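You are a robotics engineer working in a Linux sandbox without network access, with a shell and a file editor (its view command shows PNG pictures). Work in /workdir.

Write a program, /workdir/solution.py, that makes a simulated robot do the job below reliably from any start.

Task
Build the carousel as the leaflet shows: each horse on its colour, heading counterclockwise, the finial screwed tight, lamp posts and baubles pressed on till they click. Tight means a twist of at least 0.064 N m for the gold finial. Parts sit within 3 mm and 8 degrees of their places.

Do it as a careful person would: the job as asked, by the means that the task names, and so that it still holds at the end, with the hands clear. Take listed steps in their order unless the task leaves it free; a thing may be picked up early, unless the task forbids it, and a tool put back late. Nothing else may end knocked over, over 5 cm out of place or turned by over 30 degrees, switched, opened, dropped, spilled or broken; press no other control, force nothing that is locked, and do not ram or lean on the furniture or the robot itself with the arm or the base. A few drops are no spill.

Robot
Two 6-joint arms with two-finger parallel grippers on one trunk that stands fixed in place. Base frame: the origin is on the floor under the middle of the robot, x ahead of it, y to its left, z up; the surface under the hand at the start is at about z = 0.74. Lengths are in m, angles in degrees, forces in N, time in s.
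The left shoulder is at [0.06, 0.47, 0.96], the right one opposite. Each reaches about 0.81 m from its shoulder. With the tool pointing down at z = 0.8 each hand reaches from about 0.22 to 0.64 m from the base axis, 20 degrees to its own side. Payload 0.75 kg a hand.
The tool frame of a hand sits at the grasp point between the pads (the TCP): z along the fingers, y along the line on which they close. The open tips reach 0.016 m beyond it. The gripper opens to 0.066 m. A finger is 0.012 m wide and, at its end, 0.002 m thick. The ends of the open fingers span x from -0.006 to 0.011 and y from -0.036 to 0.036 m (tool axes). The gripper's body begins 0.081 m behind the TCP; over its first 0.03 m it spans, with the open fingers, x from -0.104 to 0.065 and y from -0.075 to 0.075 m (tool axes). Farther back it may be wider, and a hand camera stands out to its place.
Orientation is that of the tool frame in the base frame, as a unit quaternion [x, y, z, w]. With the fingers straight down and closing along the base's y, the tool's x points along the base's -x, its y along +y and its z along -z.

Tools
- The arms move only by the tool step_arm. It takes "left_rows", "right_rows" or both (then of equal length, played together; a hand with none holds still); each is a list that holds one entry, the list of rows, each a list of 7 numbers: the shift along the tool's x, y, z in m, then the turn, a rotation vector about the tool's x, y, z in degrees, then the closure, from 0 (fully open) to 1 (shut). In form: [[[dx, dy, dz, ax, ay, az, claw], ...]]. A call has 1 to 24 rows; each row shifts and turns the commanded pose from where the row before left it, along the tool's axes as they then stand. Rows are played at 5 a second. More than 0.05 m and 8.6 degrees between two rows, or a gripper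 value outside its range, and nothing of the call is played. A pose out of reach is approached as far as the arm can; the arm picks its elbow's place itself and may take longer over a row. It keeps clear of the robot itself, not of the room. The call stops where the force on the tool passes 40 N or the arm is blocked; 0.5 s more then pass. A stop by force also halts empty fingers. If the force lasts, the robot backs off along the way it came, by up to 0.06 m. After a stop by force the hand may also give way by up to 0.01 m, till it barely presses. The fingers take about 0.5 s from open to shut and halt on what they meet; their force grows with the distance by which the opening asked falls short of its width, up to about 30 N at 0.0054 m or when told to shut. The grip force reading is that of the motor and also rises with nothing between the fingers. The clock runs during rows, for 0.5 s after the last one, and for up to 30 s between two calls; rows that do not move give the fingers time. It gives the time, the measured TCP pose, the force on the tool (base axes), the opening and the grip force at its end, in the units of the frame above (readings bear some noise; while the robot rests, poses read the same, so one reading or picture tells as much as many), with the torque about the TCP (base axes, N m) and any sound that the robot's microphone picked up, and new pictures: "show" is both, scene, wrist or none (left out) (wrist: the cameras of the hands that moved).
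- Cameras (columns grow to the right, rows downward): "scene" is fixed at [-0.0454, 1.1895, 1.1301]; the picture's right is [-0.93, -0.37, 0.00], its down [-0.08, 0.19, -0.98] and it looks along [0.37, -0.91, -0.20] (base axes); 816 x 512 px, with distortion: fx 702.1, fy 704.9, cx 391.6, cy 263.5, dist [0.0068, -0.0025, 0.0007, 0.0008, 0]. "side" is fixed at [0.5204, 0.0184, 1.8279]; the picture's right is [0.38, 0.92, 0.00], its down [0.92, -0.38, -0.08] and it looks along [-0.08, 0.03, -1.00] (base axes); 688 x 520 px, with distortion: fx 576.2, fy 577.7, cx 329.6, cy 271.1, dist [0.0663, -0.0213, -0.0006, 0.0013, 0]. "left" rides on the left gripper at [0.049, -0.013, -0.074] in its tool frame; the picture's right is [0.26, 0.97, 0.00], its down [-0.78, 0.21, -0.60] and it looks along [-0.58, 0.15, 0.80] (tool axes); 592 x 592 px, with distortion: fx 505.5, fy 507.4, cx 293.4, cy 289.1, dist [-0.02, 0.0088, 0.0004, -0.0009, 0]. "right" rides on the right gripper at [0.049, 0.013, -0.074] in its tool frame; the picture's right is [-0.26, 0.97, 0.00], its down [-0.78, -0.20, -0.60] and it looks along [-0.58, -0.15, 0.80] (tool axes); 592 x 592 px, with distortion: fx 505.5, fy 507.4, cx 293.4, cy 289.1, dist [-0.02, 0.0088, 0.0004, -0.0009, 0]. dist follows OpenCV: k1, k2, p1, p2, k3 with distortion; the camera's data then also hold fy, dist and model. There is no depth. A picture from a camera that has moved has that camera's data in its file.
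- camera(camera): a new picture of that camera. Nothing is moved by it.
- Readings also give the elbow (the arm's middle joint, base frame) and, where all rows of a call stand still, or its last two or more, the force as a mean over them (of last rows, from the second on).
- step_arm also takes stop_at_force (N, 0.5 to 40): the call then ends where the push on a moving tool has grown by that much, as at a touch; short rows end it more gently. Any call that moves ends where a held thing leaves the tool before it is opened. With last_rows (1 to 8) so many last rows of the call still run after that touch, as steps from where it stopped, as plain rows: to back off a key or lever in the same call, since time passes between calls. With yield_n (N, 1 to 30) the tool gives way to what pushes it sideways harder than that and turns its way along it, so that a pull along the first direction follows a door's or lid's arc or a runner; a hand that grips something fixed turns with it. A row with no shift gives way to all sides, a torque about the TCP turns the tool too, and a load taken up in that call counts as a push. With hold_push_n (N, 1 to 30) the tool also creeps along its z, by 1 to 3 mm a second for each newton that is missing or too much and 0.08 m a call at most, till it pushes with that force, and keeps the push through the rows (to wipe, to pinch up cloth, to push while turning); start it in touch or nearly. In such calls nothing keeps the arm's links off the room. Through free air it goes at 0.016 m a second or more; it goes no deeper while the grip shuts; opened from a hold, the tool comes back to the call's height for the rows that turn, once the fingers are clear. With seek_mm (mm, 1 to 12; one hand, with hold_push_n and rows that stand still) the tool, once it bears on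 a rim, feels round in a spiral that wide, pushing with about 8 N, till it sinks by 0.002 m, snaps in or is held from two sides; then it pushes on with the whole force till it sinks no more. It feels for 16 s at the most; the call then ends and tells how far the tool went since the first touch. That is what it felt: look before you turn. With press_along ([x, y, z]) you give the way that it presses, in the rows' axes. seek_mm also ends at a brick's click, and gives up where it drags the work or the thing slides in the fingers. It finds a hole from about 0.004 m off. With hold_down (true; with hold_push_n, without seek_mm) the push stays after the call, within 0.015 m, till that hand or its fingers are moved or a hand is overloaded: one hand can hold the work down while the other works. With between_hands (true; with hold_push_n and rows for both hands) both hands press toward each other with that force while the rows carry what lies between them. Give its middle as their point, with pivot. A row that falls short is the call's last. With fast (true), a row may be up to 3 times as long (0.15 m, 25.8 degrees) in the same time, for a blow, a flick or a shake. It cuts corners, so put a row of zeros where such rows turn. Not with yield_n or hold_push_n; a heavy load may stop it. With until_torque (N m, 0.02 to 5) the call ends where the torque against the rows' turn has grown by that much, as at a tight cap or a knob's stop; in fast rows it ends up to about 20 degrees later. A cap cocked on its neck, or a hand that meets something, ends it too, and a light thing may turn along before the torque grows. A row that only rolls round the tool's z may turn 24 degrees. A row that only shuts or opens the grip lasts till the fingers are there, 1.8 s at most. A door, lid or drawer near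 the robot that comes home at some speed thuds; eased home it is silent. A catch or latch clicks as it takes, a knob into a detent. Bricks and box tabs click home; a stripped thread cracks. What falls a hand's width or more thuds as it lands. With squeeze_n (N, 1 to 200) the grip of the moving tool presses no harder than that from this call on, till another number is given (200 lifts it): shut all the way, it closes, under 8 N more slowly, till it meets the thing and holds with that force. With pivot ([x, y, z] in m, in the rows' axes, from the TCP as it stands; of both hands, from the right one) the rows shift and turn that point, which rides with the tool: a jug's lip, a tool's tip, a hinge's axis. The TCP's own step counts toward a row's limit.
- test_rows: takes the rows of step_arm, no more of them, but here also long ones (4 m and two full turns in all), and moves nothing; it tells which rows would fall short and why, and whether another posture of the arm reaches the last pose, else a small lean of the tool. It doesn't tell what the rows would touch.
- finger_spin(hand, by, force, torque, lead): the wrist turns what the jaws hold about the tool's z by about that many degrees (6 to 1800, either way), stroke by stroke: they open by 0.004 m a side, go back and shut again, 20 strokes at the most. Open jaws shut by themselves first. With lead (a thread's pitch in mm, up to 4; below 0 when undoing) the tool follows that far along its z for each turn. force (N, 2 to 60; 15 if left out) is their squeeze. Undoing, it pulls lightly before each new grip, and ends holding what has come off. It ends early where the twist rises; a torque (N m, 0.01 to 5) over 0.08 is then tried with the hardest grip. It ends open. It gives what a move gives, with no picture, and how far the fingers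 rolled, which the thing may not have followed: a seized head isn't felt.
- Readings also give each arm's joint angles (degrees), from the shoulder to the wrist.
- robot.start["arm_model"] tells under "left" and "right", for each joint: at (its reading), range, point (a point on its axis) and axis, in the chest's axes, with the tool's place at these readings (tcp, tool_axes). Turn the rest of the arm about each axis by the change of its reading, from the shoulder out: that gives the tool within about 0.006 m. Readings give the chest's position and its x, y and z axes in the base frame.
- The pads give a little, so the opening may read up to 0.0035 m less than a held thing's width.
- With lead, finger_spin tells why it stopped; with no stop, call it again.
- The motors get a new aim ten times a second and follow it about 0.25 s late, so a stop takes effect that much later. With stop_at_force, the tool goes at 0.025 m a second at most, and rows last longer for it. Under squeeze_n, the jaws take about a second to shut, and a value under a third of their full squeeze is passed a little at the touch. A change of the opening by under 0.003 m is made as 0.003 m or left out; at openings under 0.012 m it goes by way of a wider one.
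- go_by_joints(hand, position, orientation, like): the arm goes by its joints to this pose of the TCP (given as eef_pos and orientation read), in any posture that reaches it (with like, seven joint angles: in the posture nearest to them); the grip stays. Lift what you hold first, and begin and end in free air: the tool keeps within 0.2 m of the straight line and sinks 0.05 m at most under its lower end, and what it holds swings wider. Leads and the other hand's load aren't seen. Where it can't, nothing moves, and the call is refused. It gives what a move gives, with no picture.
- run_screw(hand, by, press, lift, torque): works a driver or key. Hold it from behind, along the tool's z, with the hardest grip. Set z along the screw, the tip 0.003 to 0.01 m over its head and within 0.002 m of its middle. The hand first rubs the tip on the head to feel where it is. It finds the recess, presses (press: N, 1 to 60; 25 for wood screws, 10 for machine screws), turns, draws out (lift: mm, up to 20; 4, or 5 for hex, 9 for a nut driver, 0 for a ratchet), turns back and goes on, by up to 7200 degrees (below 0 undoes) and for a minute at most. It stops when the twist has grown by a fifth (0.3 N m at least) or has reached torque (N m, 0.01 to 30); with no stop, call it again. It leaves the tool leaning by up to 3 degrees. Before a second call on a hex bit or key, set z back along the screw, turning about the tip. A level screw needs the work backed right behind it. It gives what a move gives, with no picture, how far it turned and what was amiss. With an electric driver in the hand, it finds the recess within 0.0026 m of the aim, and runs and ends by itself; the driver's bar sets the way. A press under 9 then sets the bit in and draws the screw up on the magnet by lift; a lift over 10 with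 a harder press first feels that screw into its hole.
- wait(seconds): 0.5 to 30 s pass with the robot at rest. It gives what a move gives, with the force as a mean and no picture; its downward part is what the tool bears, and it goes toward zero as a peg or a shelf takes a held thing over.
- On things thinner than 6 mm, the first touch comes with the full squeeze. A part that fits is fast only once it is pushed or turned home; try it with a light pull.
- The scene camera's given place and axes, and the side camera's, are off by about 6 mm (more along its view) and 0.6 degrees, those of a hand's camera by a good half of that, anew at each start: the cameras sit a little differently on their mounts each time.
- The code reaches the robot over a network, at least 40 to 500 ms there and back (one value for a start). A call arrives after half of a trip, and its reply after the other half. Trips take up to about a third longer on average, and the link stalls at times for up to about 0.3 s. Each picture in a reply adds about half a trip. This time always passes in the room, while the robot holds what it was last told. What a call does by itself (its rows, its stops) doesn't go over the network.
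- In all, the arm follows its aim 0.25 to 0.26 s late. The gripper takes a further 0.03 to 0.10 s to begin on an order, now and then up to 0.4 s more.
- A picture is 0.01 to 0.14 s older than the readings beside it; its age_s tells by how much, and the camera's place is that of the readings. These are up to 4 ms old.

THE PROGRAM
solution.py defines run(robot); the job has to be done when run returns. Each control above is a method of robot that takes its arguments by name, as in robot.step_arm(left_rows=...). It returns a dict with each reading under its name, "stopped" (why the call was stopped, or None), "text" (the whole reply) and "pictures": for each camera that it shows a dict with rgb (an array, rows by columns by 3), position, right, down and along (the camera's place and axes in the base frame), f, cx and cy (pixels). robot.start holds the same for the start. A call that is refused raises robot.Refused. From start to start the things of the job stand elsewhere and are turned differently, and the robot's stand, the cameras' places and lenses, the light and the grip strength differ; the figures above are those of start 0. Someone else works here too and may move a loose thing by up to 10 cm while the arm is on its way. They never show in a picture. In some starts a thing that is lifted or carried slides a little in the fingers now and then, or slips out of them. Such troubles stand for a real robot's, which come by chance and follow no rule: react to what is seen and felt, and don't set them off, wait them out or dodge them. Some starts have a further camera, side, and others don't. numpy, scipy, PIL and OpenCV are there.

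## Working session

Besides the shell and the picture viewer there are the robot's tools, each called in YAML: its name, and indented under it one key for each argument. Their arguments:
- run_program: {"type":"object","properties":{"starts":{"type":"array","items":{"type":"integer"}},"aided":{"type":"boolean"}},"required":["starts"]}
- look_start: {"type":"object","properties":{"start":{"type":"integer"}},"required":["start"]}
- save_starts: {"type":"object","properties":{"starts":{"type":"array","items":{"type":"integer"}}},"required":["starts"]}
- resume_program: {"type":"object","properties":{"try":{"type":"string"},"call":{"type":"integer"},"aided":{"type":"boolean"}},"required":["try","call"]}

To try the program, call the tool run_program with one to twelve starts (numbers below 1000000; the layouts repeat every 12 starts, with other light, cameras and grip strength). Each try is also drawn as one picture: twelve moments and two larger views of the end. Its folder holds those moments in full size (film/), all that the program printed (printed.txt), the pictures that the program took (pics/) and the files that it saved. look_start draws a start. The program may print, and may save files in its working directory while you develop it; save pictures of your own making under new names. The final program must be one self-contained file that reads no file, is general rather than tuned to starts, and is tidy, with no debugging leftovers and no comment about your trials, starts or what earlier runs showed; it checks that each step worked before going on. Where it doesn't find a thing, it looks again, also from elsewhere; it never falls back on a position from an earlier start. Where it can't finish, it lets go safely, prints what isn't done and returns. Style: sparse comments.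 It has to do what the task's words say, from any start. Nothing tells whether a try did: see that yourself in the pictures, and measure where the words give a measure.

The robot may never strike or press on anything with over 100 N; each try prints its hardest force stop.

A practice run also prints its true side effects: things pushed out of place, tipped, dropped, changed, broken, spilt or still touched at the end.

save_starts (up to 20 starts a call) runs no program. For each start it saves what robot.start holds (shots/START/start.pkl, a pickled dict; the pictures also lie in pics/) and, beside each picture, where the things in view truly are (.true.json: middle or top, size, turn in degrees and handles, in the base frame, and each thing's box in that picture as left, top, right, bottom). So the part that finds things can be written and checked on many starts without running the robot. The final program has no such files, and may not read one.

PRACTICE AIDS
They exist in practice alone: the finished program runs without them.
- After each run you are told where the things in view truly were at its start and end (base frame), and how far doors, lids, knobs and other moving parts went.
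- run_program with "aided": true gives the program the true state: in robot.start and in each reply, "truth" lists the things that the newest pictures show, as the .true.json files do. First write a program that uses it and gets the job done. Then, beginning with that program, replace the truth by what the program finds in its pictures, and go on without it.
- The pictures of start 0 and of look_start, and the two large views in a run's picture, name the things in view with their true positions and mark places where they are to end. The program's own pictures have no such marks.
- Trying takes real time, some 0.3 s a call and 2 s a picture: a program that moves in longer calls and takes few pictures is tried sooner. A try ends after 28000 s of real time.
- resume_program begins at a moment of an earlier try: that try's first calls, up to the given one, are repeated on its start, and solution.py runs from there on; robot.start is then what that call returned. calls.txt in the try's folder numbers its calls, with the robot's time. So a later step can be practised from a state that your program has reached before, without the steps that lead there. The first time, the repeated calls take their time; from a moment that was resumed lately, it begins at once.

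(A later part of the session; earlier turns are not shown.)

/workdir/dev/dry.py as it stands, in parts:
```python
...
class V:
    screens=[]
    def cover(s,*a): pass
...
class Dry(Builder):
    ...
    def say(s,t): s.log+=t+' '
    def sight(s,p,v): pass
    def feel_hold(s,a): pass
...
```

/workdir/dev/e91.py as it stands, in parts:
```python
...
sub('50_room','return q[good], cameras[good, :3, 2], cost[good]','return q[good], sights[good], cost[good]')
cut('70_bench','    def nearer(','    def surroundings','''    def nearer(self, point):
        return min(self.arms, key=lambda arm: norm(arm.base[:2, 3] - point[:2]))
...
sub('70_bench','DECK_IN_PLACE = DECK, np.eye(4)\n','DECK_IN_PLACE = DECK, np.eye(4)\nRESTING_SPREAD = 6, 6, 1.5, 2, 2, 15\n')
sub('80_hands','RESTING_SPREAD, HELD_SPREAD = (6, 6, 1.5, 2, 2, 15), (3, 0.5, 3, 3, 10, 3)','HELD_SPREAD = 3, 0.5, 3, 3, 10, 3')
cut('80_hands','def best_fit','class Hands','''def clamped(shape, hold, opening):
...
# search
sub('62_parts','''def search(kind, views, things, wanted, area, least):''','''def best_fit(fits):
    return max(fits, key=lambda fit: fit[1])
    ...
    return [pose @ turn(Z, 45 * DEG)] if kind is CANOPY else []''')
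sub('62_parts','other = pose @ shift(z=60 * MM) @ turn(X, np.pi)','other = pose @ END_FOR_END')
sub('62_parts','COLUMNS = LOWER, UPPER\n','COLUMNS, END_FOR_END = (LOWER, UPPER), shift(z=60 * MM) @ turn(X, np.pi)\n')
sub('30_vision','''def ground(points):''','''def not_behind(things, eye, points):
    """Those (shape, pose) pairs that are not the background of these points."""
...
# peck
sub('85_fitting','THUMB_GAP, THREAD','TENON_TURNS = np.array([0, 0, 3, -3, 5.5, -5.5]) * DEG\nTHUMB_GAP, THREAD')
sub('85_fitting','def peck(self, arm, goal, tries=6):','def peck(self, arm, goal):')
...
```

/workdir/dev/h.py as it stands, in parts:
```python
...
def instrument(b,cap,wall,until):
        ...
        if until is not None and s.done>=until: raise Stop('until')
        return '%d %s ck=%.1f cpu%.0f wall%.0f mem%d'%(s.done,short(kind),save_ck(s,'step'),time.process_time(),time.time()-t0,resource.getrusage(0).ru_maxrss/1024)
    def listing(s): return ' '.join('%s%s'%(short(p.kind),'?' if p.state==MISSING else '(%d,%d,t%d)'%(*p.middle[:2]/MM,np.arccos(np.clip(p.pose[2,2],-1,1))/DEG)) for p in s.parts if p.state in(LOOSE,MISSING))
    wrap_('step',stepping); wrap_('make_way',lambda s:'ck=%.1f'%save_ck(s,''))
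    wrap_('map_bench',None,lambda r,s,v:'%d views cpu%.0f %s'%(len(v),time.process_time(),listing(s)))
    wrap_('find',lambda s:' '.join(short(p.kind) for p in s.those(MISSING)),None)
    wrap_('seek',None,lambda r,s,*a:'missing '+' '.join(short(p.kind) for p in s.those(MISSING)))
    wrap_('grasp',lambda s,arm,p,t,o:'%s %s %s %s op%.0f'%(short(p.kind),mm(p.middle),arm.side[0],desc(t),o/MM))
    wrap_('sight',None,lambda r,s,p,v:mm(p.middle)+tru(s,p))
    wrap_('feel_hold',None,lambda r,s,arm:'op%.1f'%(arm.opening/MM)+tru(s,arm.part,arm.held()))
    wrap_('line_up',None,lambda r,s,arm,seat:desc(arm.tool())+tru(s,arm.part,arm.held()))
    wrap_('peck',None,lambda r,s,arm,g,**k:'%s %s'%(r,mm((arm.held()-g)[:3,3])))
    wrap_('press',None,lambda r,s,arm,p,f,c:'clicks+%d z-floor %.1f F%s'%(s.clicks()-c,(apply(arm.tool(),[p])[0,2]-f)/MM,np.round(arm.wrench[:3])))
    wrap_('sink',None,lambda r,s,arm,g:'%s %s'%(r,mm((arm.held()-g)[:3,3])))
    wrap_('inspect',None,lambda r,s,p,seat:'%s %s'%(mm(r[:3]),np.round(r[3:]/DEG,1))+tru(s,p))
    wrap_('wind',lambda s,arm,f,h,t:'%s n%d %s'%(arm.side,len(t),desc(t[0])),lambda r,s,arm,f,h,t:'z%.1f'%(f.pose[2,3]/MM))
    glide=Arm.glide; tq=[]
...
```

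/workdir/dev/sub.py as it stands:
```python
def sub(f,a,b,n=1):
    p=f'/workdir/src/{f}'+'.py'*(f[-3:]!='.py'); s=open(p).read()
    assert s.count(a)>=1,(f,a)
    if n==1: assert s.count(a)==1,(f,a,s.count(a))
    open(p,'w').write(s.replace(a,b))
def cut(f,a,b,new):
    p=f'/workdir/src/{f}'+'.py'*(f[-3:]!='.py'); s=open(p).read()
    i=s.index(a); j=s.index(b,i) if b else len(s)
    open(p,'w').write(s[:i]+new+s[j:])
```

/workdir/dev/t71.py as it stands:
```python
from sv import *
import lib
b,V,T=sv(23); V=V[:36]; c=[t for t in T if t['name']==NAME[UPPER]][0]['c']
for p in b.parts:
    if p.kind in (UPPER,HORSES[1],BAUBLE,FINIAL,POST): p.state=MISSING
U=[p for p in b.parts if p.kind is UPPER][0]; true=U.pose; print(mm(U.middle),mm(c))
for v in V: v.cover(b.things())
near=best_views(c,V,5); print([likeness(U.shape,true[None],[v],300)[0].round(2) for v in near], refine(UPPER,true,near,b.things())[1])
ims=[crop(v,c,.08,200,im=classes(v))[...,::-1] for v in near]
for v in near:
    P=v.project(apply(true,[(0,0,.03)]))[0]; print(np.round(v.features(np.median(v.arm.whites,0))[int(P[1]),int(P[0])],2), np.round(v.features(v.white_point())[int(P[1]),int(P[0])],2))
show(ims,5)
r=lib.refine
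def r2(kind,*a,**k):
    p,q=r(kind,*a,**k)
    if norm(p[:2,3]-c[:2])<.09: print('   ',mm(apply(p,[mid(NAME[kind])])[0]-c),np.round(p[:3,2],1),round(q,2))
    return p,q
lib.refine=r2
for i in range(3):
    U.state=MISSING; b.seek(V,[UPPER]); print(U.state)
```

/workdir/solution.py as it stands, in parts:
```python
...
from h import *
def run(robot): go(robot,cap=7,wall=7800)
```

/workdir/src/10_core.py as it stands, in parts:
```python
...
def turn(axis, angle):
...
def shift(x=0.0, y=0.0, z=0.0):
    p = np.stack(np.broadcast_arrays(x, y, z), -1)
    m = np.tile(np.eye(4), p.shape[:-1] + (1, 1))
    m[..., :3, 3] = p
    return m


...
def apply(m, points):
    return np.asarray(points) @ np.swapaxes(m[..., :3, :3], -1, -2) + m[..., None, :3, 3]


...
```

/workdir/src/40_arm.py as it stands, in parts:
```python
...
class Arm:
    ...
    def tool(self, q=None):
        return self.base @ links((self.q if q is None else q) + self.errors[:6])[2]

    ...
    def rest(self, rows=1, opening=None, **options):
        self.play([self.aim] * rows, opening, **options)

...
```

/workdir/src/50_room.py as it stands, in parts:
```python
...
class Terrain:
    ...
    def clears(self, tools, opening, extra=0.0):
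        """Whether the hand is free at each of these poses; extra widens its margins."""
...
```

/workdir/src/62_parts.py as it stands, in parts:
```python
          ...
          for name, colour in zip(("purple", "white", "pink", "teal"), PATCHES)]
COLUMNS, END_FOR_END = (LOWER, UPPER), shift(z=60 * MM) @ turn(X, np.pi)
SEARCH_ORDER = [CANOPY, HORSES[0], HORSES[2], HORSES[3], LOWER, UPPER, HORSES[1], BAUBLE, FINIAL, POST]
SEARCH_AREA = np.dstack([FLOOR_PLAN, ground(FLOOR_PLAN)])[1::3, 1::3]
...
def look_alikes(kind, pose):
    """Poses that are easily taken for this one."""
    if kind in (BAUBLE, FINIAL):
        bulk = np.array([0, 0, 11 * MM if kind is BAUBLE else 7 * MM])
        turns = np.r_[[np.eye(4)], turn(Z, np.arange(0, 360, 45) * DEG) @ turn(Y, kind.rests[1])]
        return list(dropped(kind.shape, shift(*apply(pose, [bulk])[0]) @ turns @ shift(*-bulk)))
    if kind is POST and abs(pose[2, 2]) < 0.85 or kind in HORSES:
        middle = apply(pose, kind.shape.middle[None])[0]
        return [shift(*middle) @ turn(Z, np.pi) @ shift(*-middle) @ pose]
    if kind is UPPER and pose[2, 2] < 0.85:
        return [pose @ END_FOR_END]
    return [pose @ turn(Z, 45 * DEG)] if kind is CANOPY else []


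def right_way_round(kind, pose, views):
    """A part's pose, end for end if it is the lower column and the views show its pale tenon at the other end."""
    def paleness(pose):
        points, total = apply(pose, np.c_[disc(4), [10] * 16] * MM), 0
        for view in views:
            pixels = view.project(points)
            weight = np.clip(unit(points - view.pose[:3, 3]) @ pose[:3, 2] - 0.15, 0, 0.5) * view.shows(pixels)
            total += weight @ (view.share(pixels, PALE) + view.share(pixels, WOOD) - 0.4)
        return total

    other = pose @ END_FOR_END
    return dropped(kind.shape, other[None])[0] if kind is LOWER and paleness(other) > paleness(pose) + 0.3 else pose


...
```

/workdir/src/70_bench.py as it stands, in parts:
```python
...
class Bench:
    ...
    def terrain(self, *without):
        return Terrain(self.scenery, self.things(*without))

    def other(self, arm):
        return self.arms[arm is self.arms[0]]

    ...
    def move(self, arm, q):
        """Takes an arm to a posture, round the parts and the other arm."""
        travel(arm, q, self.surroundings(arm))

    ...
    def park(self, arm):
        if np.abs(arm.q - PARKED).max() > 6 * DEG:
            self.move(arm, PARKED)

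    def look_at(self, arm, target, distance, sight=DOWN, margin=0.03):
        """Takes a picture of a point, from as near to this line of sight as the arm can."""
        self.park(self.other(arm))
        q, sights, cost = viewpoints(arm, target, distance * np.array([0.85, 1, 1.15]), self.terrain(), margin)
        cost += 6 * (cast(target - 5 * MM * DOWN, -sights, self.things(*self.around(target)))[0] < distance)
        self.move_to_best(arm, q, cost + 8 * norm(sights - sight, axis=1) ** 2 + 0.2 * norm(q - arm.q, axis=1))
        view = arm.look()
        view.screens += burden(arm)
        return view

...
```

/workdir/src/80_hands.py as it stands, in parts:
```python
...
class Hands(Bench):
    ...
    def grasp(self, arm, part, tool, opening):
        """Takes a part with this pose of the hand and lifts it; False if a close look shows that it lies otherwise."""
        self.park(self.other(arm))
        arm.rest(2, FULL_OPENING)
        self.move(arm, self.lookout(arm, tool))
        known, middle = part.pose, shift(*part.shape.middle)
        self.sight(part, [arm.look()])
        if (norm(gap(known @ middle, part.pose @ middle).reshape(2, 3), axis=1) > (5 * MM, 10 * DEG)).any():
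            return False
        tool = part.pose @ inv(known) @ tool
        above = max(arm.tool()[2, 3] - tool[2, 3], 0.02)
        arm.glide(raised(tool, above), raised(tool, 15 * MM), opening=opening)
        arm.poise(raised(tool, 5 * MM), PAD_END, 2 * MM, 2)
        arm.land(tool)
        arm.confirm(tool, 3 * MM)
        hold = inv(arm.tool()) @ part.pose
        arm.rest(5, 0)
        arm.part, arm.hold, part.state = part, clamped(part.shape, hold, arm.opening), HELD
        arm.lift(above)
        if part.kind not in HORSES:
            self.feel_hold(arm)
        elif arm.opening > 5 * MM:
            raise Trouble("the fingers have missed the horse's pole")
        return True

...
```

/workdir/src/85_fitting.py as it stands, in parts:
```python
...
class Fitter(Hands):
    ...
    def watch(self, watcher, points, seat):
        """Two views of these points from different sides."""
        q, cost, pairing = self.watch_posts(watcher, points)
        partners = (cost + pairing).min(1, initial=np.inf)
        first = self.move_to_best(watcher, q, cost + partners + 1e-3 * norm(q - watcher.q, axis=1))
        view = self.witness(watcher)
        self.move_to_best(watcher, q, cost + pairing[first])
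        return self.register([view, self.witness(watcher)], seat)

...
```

View /workdir/v/m.png

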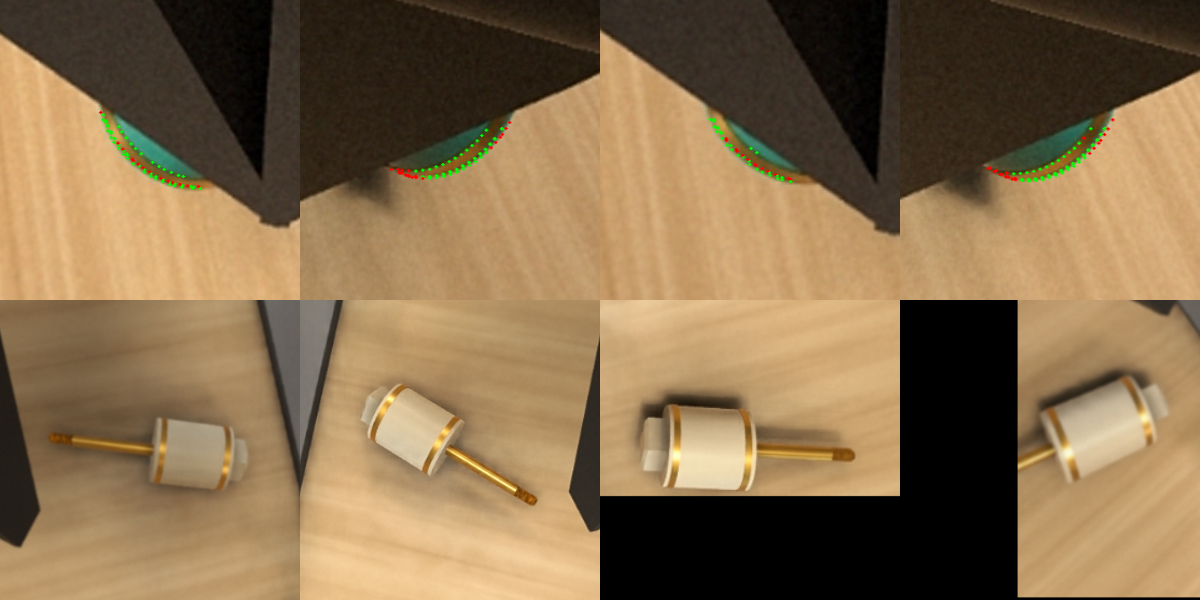

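```bash
cd /workdir/dev && sed -i 's/true=U.pose; print(mm(U.middle),mm(c))/true=shift(*c)@turn(Z,(180-19)*DEG)@turn(Y,90*DEG)@shift(*-mid(NAME[UPPER]))/' t71.py && python3 t71.py
```

```text
[np.float64(0.4), np.float64(0.48), np.float64(0.42), np.float64(0.55), np.float64(0.46)] 0.5808356031070319
[ 0.08 -0.17  0.53] [ 0.1  -0.17  0.54]
[ 0.05 -0.13  0.66] [ 0.07 -0.13  0.59]
[ 0.06 -0.15  0.67] [ 0.06 -0.14  0.7 ]
[ 0.05 -0.11  0.77] [ 0.05 -0.12  0.65]
[ 0.07 -0.18  0.65] [ 0.08 -0.18  0.68]
    (41.8,10.2,0.5) [ 1.   0.2 -0. ] 0.19
    (21.0,1.3,34.6) [-0.  0.  1.] 0.18
    (-1.3,0.3,2.8) [-1.  -0.2  0. ] 0.19
2
    (-0.4,0.4,-0.1) [-0.9  0.3  0. ] 0.62
    (41.1,-14.0,-0.6) [ 0.9 -0.3 -0. ] 0.46
0
    (-0.4,0.4,-0.2) [-0.9  0.3  0. ] 0.62
    (16.1,19.0,1.0) [-0.2  1.  -0. ] 0.18
    (41.0,-13.9,-0.5) [ 0.9 -0.3 -0. ] 0.45
0
```

```bash
cd /workdir/dev && cat > e92.py <<'EOF'
from sub import *
sub('62_parts','''        return [pose @ END_FOR_END]
''','''        barrel = apply(pose, [BARREL.middle])[0]
        return list(shift(*barrel) @ turn(Z, np.array([-25, 25, 155, 180, 205]) * DEG) @ shift(*-barrel) @ pose)
''')
sub('62_parts','other = pose @ END_FOR_END','other = pose @ shift(z=60 * MM) @ turn(X, np.pi)')
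sub('62_parts','COLUMNS, END_FOR_END = (LOWER, UPPER), shift(z=60 * MM) @ turn(X, np.pi)\n','COLUMNS = LOWER, UPPER\n')
sub('70_bench','''    def look_at(self, arm, target''','''    def open_wide(self, arm):
        """Opens an empty hand, where there is room for that."""
        if arm.claw and not arm.part:
            if not self.terrain().clears(arm.tool()[None], FULL_OPENING, 3 * MM)[0]:
                self.park(arm)
            arm.rest(2, FULL_OPENING)

    def look_at(self, arm, target''')
sub('70_bench','''        self.park(self.other(arm))
        q, sights''','''        self.park(self.other(arm))
        self.open_wide(arm)
        q, sights''')
sub('80_hands','''        arm.rest(2, FULL_OPENING)
        self.move(arm, self.lookout''','''        self.open_wide(arm)
        self.move(arm, self.lookout''')
sub('85_fitting','''        q, cost, pairing = self.watch_posts''','''        self.open_wide(watcher)
        q, cost, pairing = self.watch_posts''')
EOF
python3 e92.py; python3 t71.py | tail -12; sed -i 's/def sight(s,p,v): pass/def sight(s,p,v,*a): pass/; s/    screens=\[\]/    def __init__(s): s.screens=[]/' dry.py; sed -i "s/wrap_('sight',None,lambda r,s,p,v:/wrap_('sight',None,lambda r,s,p,v,*a:/" h.py
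(python3 dry.py 0 1 2 3 4 5 > /tmp/a.txt 2>&1 & python3 dry.py 6 7 8 9 10 11 > /tmp/b.txt 2>&1; wait); cat /tmp/a.txt /tmp/b.txt
```

```text
    (34.3,-23.2,-1.5) [ 0.7 -0.7 -0.1] 0.19
    (41.2,-13.9,-0.7) [ 0.9 -0.3 -0. ] 0.41
    (39.4,-8.4,-0.2) [ 1.  -0.1 -0.2] 0.23
0
    (-0.4,0.4,-0.2) [-0.9  0.3  0. ] 0.62
    (16.1,19.0,1.0) [-0.2  1.  -0. ] 0.18
    (-0.8,4.0,4.8) [-0.8  0.5  0.1] 0.22
    (-1.4,-6.4,-2.1) [-1. -0.  0.] 0.21
    (34.1,-18.9,1.7) [ 0.8 -0.6 -0.2] 0.21
    (41.1,-14.0,-0.5) [ 0.9 -0.3 -0. ] 0.41
    (37.8,-5.3,1.4) [ 1.   0.  -0.2] 0.19
0
Still running in the background as job /tmp/bash_jobs.1000/b3f7e5978dbf (pid 11015).
```

```bash
cat /tmp/a.txt /tmp/b.txt
```

```text
   at step set_in fetch grasp grasp park move travel
Trouble: the right arm finds no free way.
0 done 16 cpu 145 sim 1163 calls 664 lapo:r15 _ RAKE(128,-168) whho:r47 ->(114,-159) ->(100,-180) v RAKE(104,-26) teho:l39 ->(113,10) v ba:l29 _ RAKE(140,13) teho:l40 ->(150,49) v ba:l35 v lapo:l28 =61 lapo:r35 =54 lapo:l7 _ lapo:l14 =75 lapo:r35 =54 puho:r46 v puho:l24 =24 whho:r0 v whho:l0 =0 teho:l24 =25 piho:l14 =14 loco:r0 v loco:l15 =15 upco:r47 =46 ca:l18 RECOVER ca:l18 =25 fi:l20 =75 stroke150 ba:l8 =74 ba:l14 =14 ba:l24 =25 ba:l21 =61 
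1 done 16 cpu 137 sim 1068 calls 610 RAKE(113,19) teho:r40 ->(94,52) ->(75,85) ->(48,111) v lapo:r14 _ lapo:l36 =53 lapo:r0 _ lapo:r42 =46 lapo:r35 ? ->(-157,8) lapo:r14 =75 lapo:r40 ? ->(-226,146) lapo:l14 =75 puho:r24 =24 whho:r24 =25 teho:r15 =14 piho:r14 =15 loco:r14 =15 upco:r35 =54 ca:r32 =32 fi:l32 =54 stroke142 ba:l21 =62 ba:l28 =53 ba:l25 _ ba:r50 =32 ba:l35 =45 
2 done 16 cpu 103 sim 973 calls 560 lapo:r42 _ lapo:l42 =47 lapo:l40 =50 lapo:r35 _ lapo:r0 _ lapo:l49 =39 lapo:r45 ? ->(-41,-401) lapo:r49 =40 puho:l25 =24 whho:l15 =14 teho:l25 =24 piho:r46 =47 loco:r43 v loco:l15 =14 upco:r54 =53 ca:l25 =25 fi:l38 =47 stroke142 ba:l7 =75 ba:l25 =24 ba:l15 =14 ba:l29 =54 
3 done 16 cpu 97 sim 1079 calls 615 lapo:r25 _ RAKE(110,-7) puho:r32 ->(124,0) ->(106,33) ->(88,66) ->(69,99) v lapo:r18 =47 lapo:r27 =62 lapo:l35 _ lapo:l14 =74 lapo:r25 _ lapo:r14 =74 puho:r24 =24 whho:r25 =25 teho:r15 =14 piho:r0 =0 loco:r14 =14 upco:r14 =15 ca:r32 =32 fi:l11 =74 stroke150 ba:l10 =75 ba:l32 =54 ba:l36 v ba:r24 =24 ba:r52 _ ba:r21 =61 
4 done 16 cpu 73 sim 956 calls 551 lapo:r0 _ lapo:l49 =39 lapo:r14 _ lapo:l36 =54 lapo:r36 =54 lapo:r29 ? ->(-181,84) lapo:l27 =61 puho:r15 v puho:r40 =39 whho:r39 =39 teho:r24 =25 piho:r25 =25 loco:r33 =32 upco:r32 =32 ca:l39 =39 fi:l52 =33 stroke90 ba:l49 =32 ba:l28 =53 ba:l31 =53 ba:l38 =47 
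5 done 16 cpu 131 sim 1089 calls 618 lapo:r35 _ RAKE(137,-84) piho:r46 ->(137,-122) ->(137,-160) v RAKE(105,13) piho:r54 ->(95,50) ->(95,88) v lapo:r42 =46 lapo:r27 =61 lapo:r36 =53 lapo:r35 _ lapo:r14 =74 puho:l33 v puho:r40 =40 whho:r39 =39 teho:r25 =24 piho:l24 =24 loco:r40 =39 upco:r42 =46 ca:l39 =39 fi:l46 =62 stroke82 ba:l10 =74 ba:l20 =62 ba:l50 v ba:r47 =46 ba:l40 =51 
   at step set_in enter line_up watch move_to_best move travel
   at step set_in enter line_up watch move_to_best move travel
6 done 16 cpu 136 sim 944 calls 543 lapo:l45 ? ->(-217,48) RAKE(136,105) teho:l46 ->(136,131) ->(136,157) v lapo:l28 =61 lapo:r16 =74 lapo:r14 =75 lapo:r28 =62 puho:r39 =39 whho:l25 =24 teho:l47 =46 piho:r25 =25 loco:r40 =39 upco:r33 =32 ca:l32 =40 fi:l24 =62 stroke82 ba:l20 =61 ba:l24 =25 ba:r29 =43 ba:l40 _ ba:l50 =33 
   at step set_in fetch grasp grasp park move travel
Trouble: the right arm finds no free way.
   at step set_in enter line_up watch move_to_best move travel
   at step set_in fetch grasp grasp park move travel
Trouble: the right arm finds no free way.
7 done 16 cpu 145 sim 933 calls 538 lapo:r14 _ lapo:l36 =53 lapo:r16 =75 lapo:r35 =53 lapo:r35 =54 puho:l47 =46 whho:l40 RECOVER whho:l40 =39 teho:l25 =24 piho:l32 =32 loco:r0 v loco:l15 =14 upco:r47 =46 ca:l25 RECOVER ca:l25 =25 fi:l33 =75 stroke142 ba:l20 =61 ba:l8 =75 ba:l36 =46 ba:r50 v ba:l15 =14 
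8 done 16 cpu 107 sim 1048 calls 598 RAKE(136,75) teho:l74 ->(136,101) ->(136,127) ->(136,153) ->(136,169) v lapo:r14 _ lapo:r28 =62 lapo:r14 =75 lapo:r30 _ lapo:r42 =46 lapo:r39 =33 puho:l40 =39 whho:r39 =40 teho:r24 =25 piho:r25 =24 loco:r32 =32 upco:r33 =32 ca:l39 =40 fi:l39 =40 stroke90 ba:l7 =89 ba:r25 =40 ba:l29 ? ->(-167,101) ba:l42 =39 ba:l35 v ba:r47 =46 
9 done 16 cpu 87 sim 1019 calls 584 RAKE(116,27) piho:l54 ->(106,63) v ba:l42 v lapo:l30 _ lapo:r36 =53 lapo:r32 =32 lapo:r0 _ lapo:r28 =61 lapo:r4 _ lapo:r27 =61 puho:r46 =46 whho:r39 =39 teho:r25 =24 piho:r24 =24 loco:r50 =40 upco:r33 =32 ca:l38 =47 fi:l25 _ fi:l45 =39 stroke82 ba:l10 =74 ba:l53 =53 ba:r31 =54 ba:l29 =53 
10 done 16 cpu 81 sim 1046 calls 599 lapo:r35 _ RAKE(109,49) piho:r39 ->(119,73) v RAKE(119,73) whho:r54 ->(84,87) ->(49,102) v lapo:l43 =46 lapo:r36 =53 lapo:r36 =53 lapo:l35 =55 puho:r24 =24 whho:r24 =24 teho:r14 =14 piho:r0 =0 loco:r15 =14 upco:r15 =14 ca:l54 =54 fi:l32 =53 stroke150 ba:l20 =61 ba:l10 _ ba:r42 =39 ba:r29 _ ba:r49 =32 ba:l35 v ba:r33 =32 
11 done 16 cpu 85 sim 1045 calls 601 ba:r35 v RAKE(113,37) piho:r47 ->(113,0) v ba:r29 ? ->(-228,81) lapo:r15 _ lapo:r49 =39 lapo:r0 _ lapo:r36 =53 lapo:r0 _ lapo:r49 =40 lapo:r28 =61 puho:r25 =24 whho:r24 =25 teho:r14 =14 piho:l40 =39 loco:r14 =15 upco:r43 =46 ca:l62 =61 fi:l54 =53 stroke150 ba:r20 =62 ba:r15 =15 ba:l20 =61 ba:l15 _ ba:r42 =40 
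```

```bash
cd /workdir; cat solution.py; sed -i 's/cap=7/cap=10/; s/wall=7800/wall=9000/' solution.py; df -h /workdir | tail -1
```

```text
import sys
sys.path.insert(0,'/workdir/dev')
from h import *
def run(robot): go(robot,cap=7,wall=7800)
/dev/vda        252G  9.0G   73G  11% /
```

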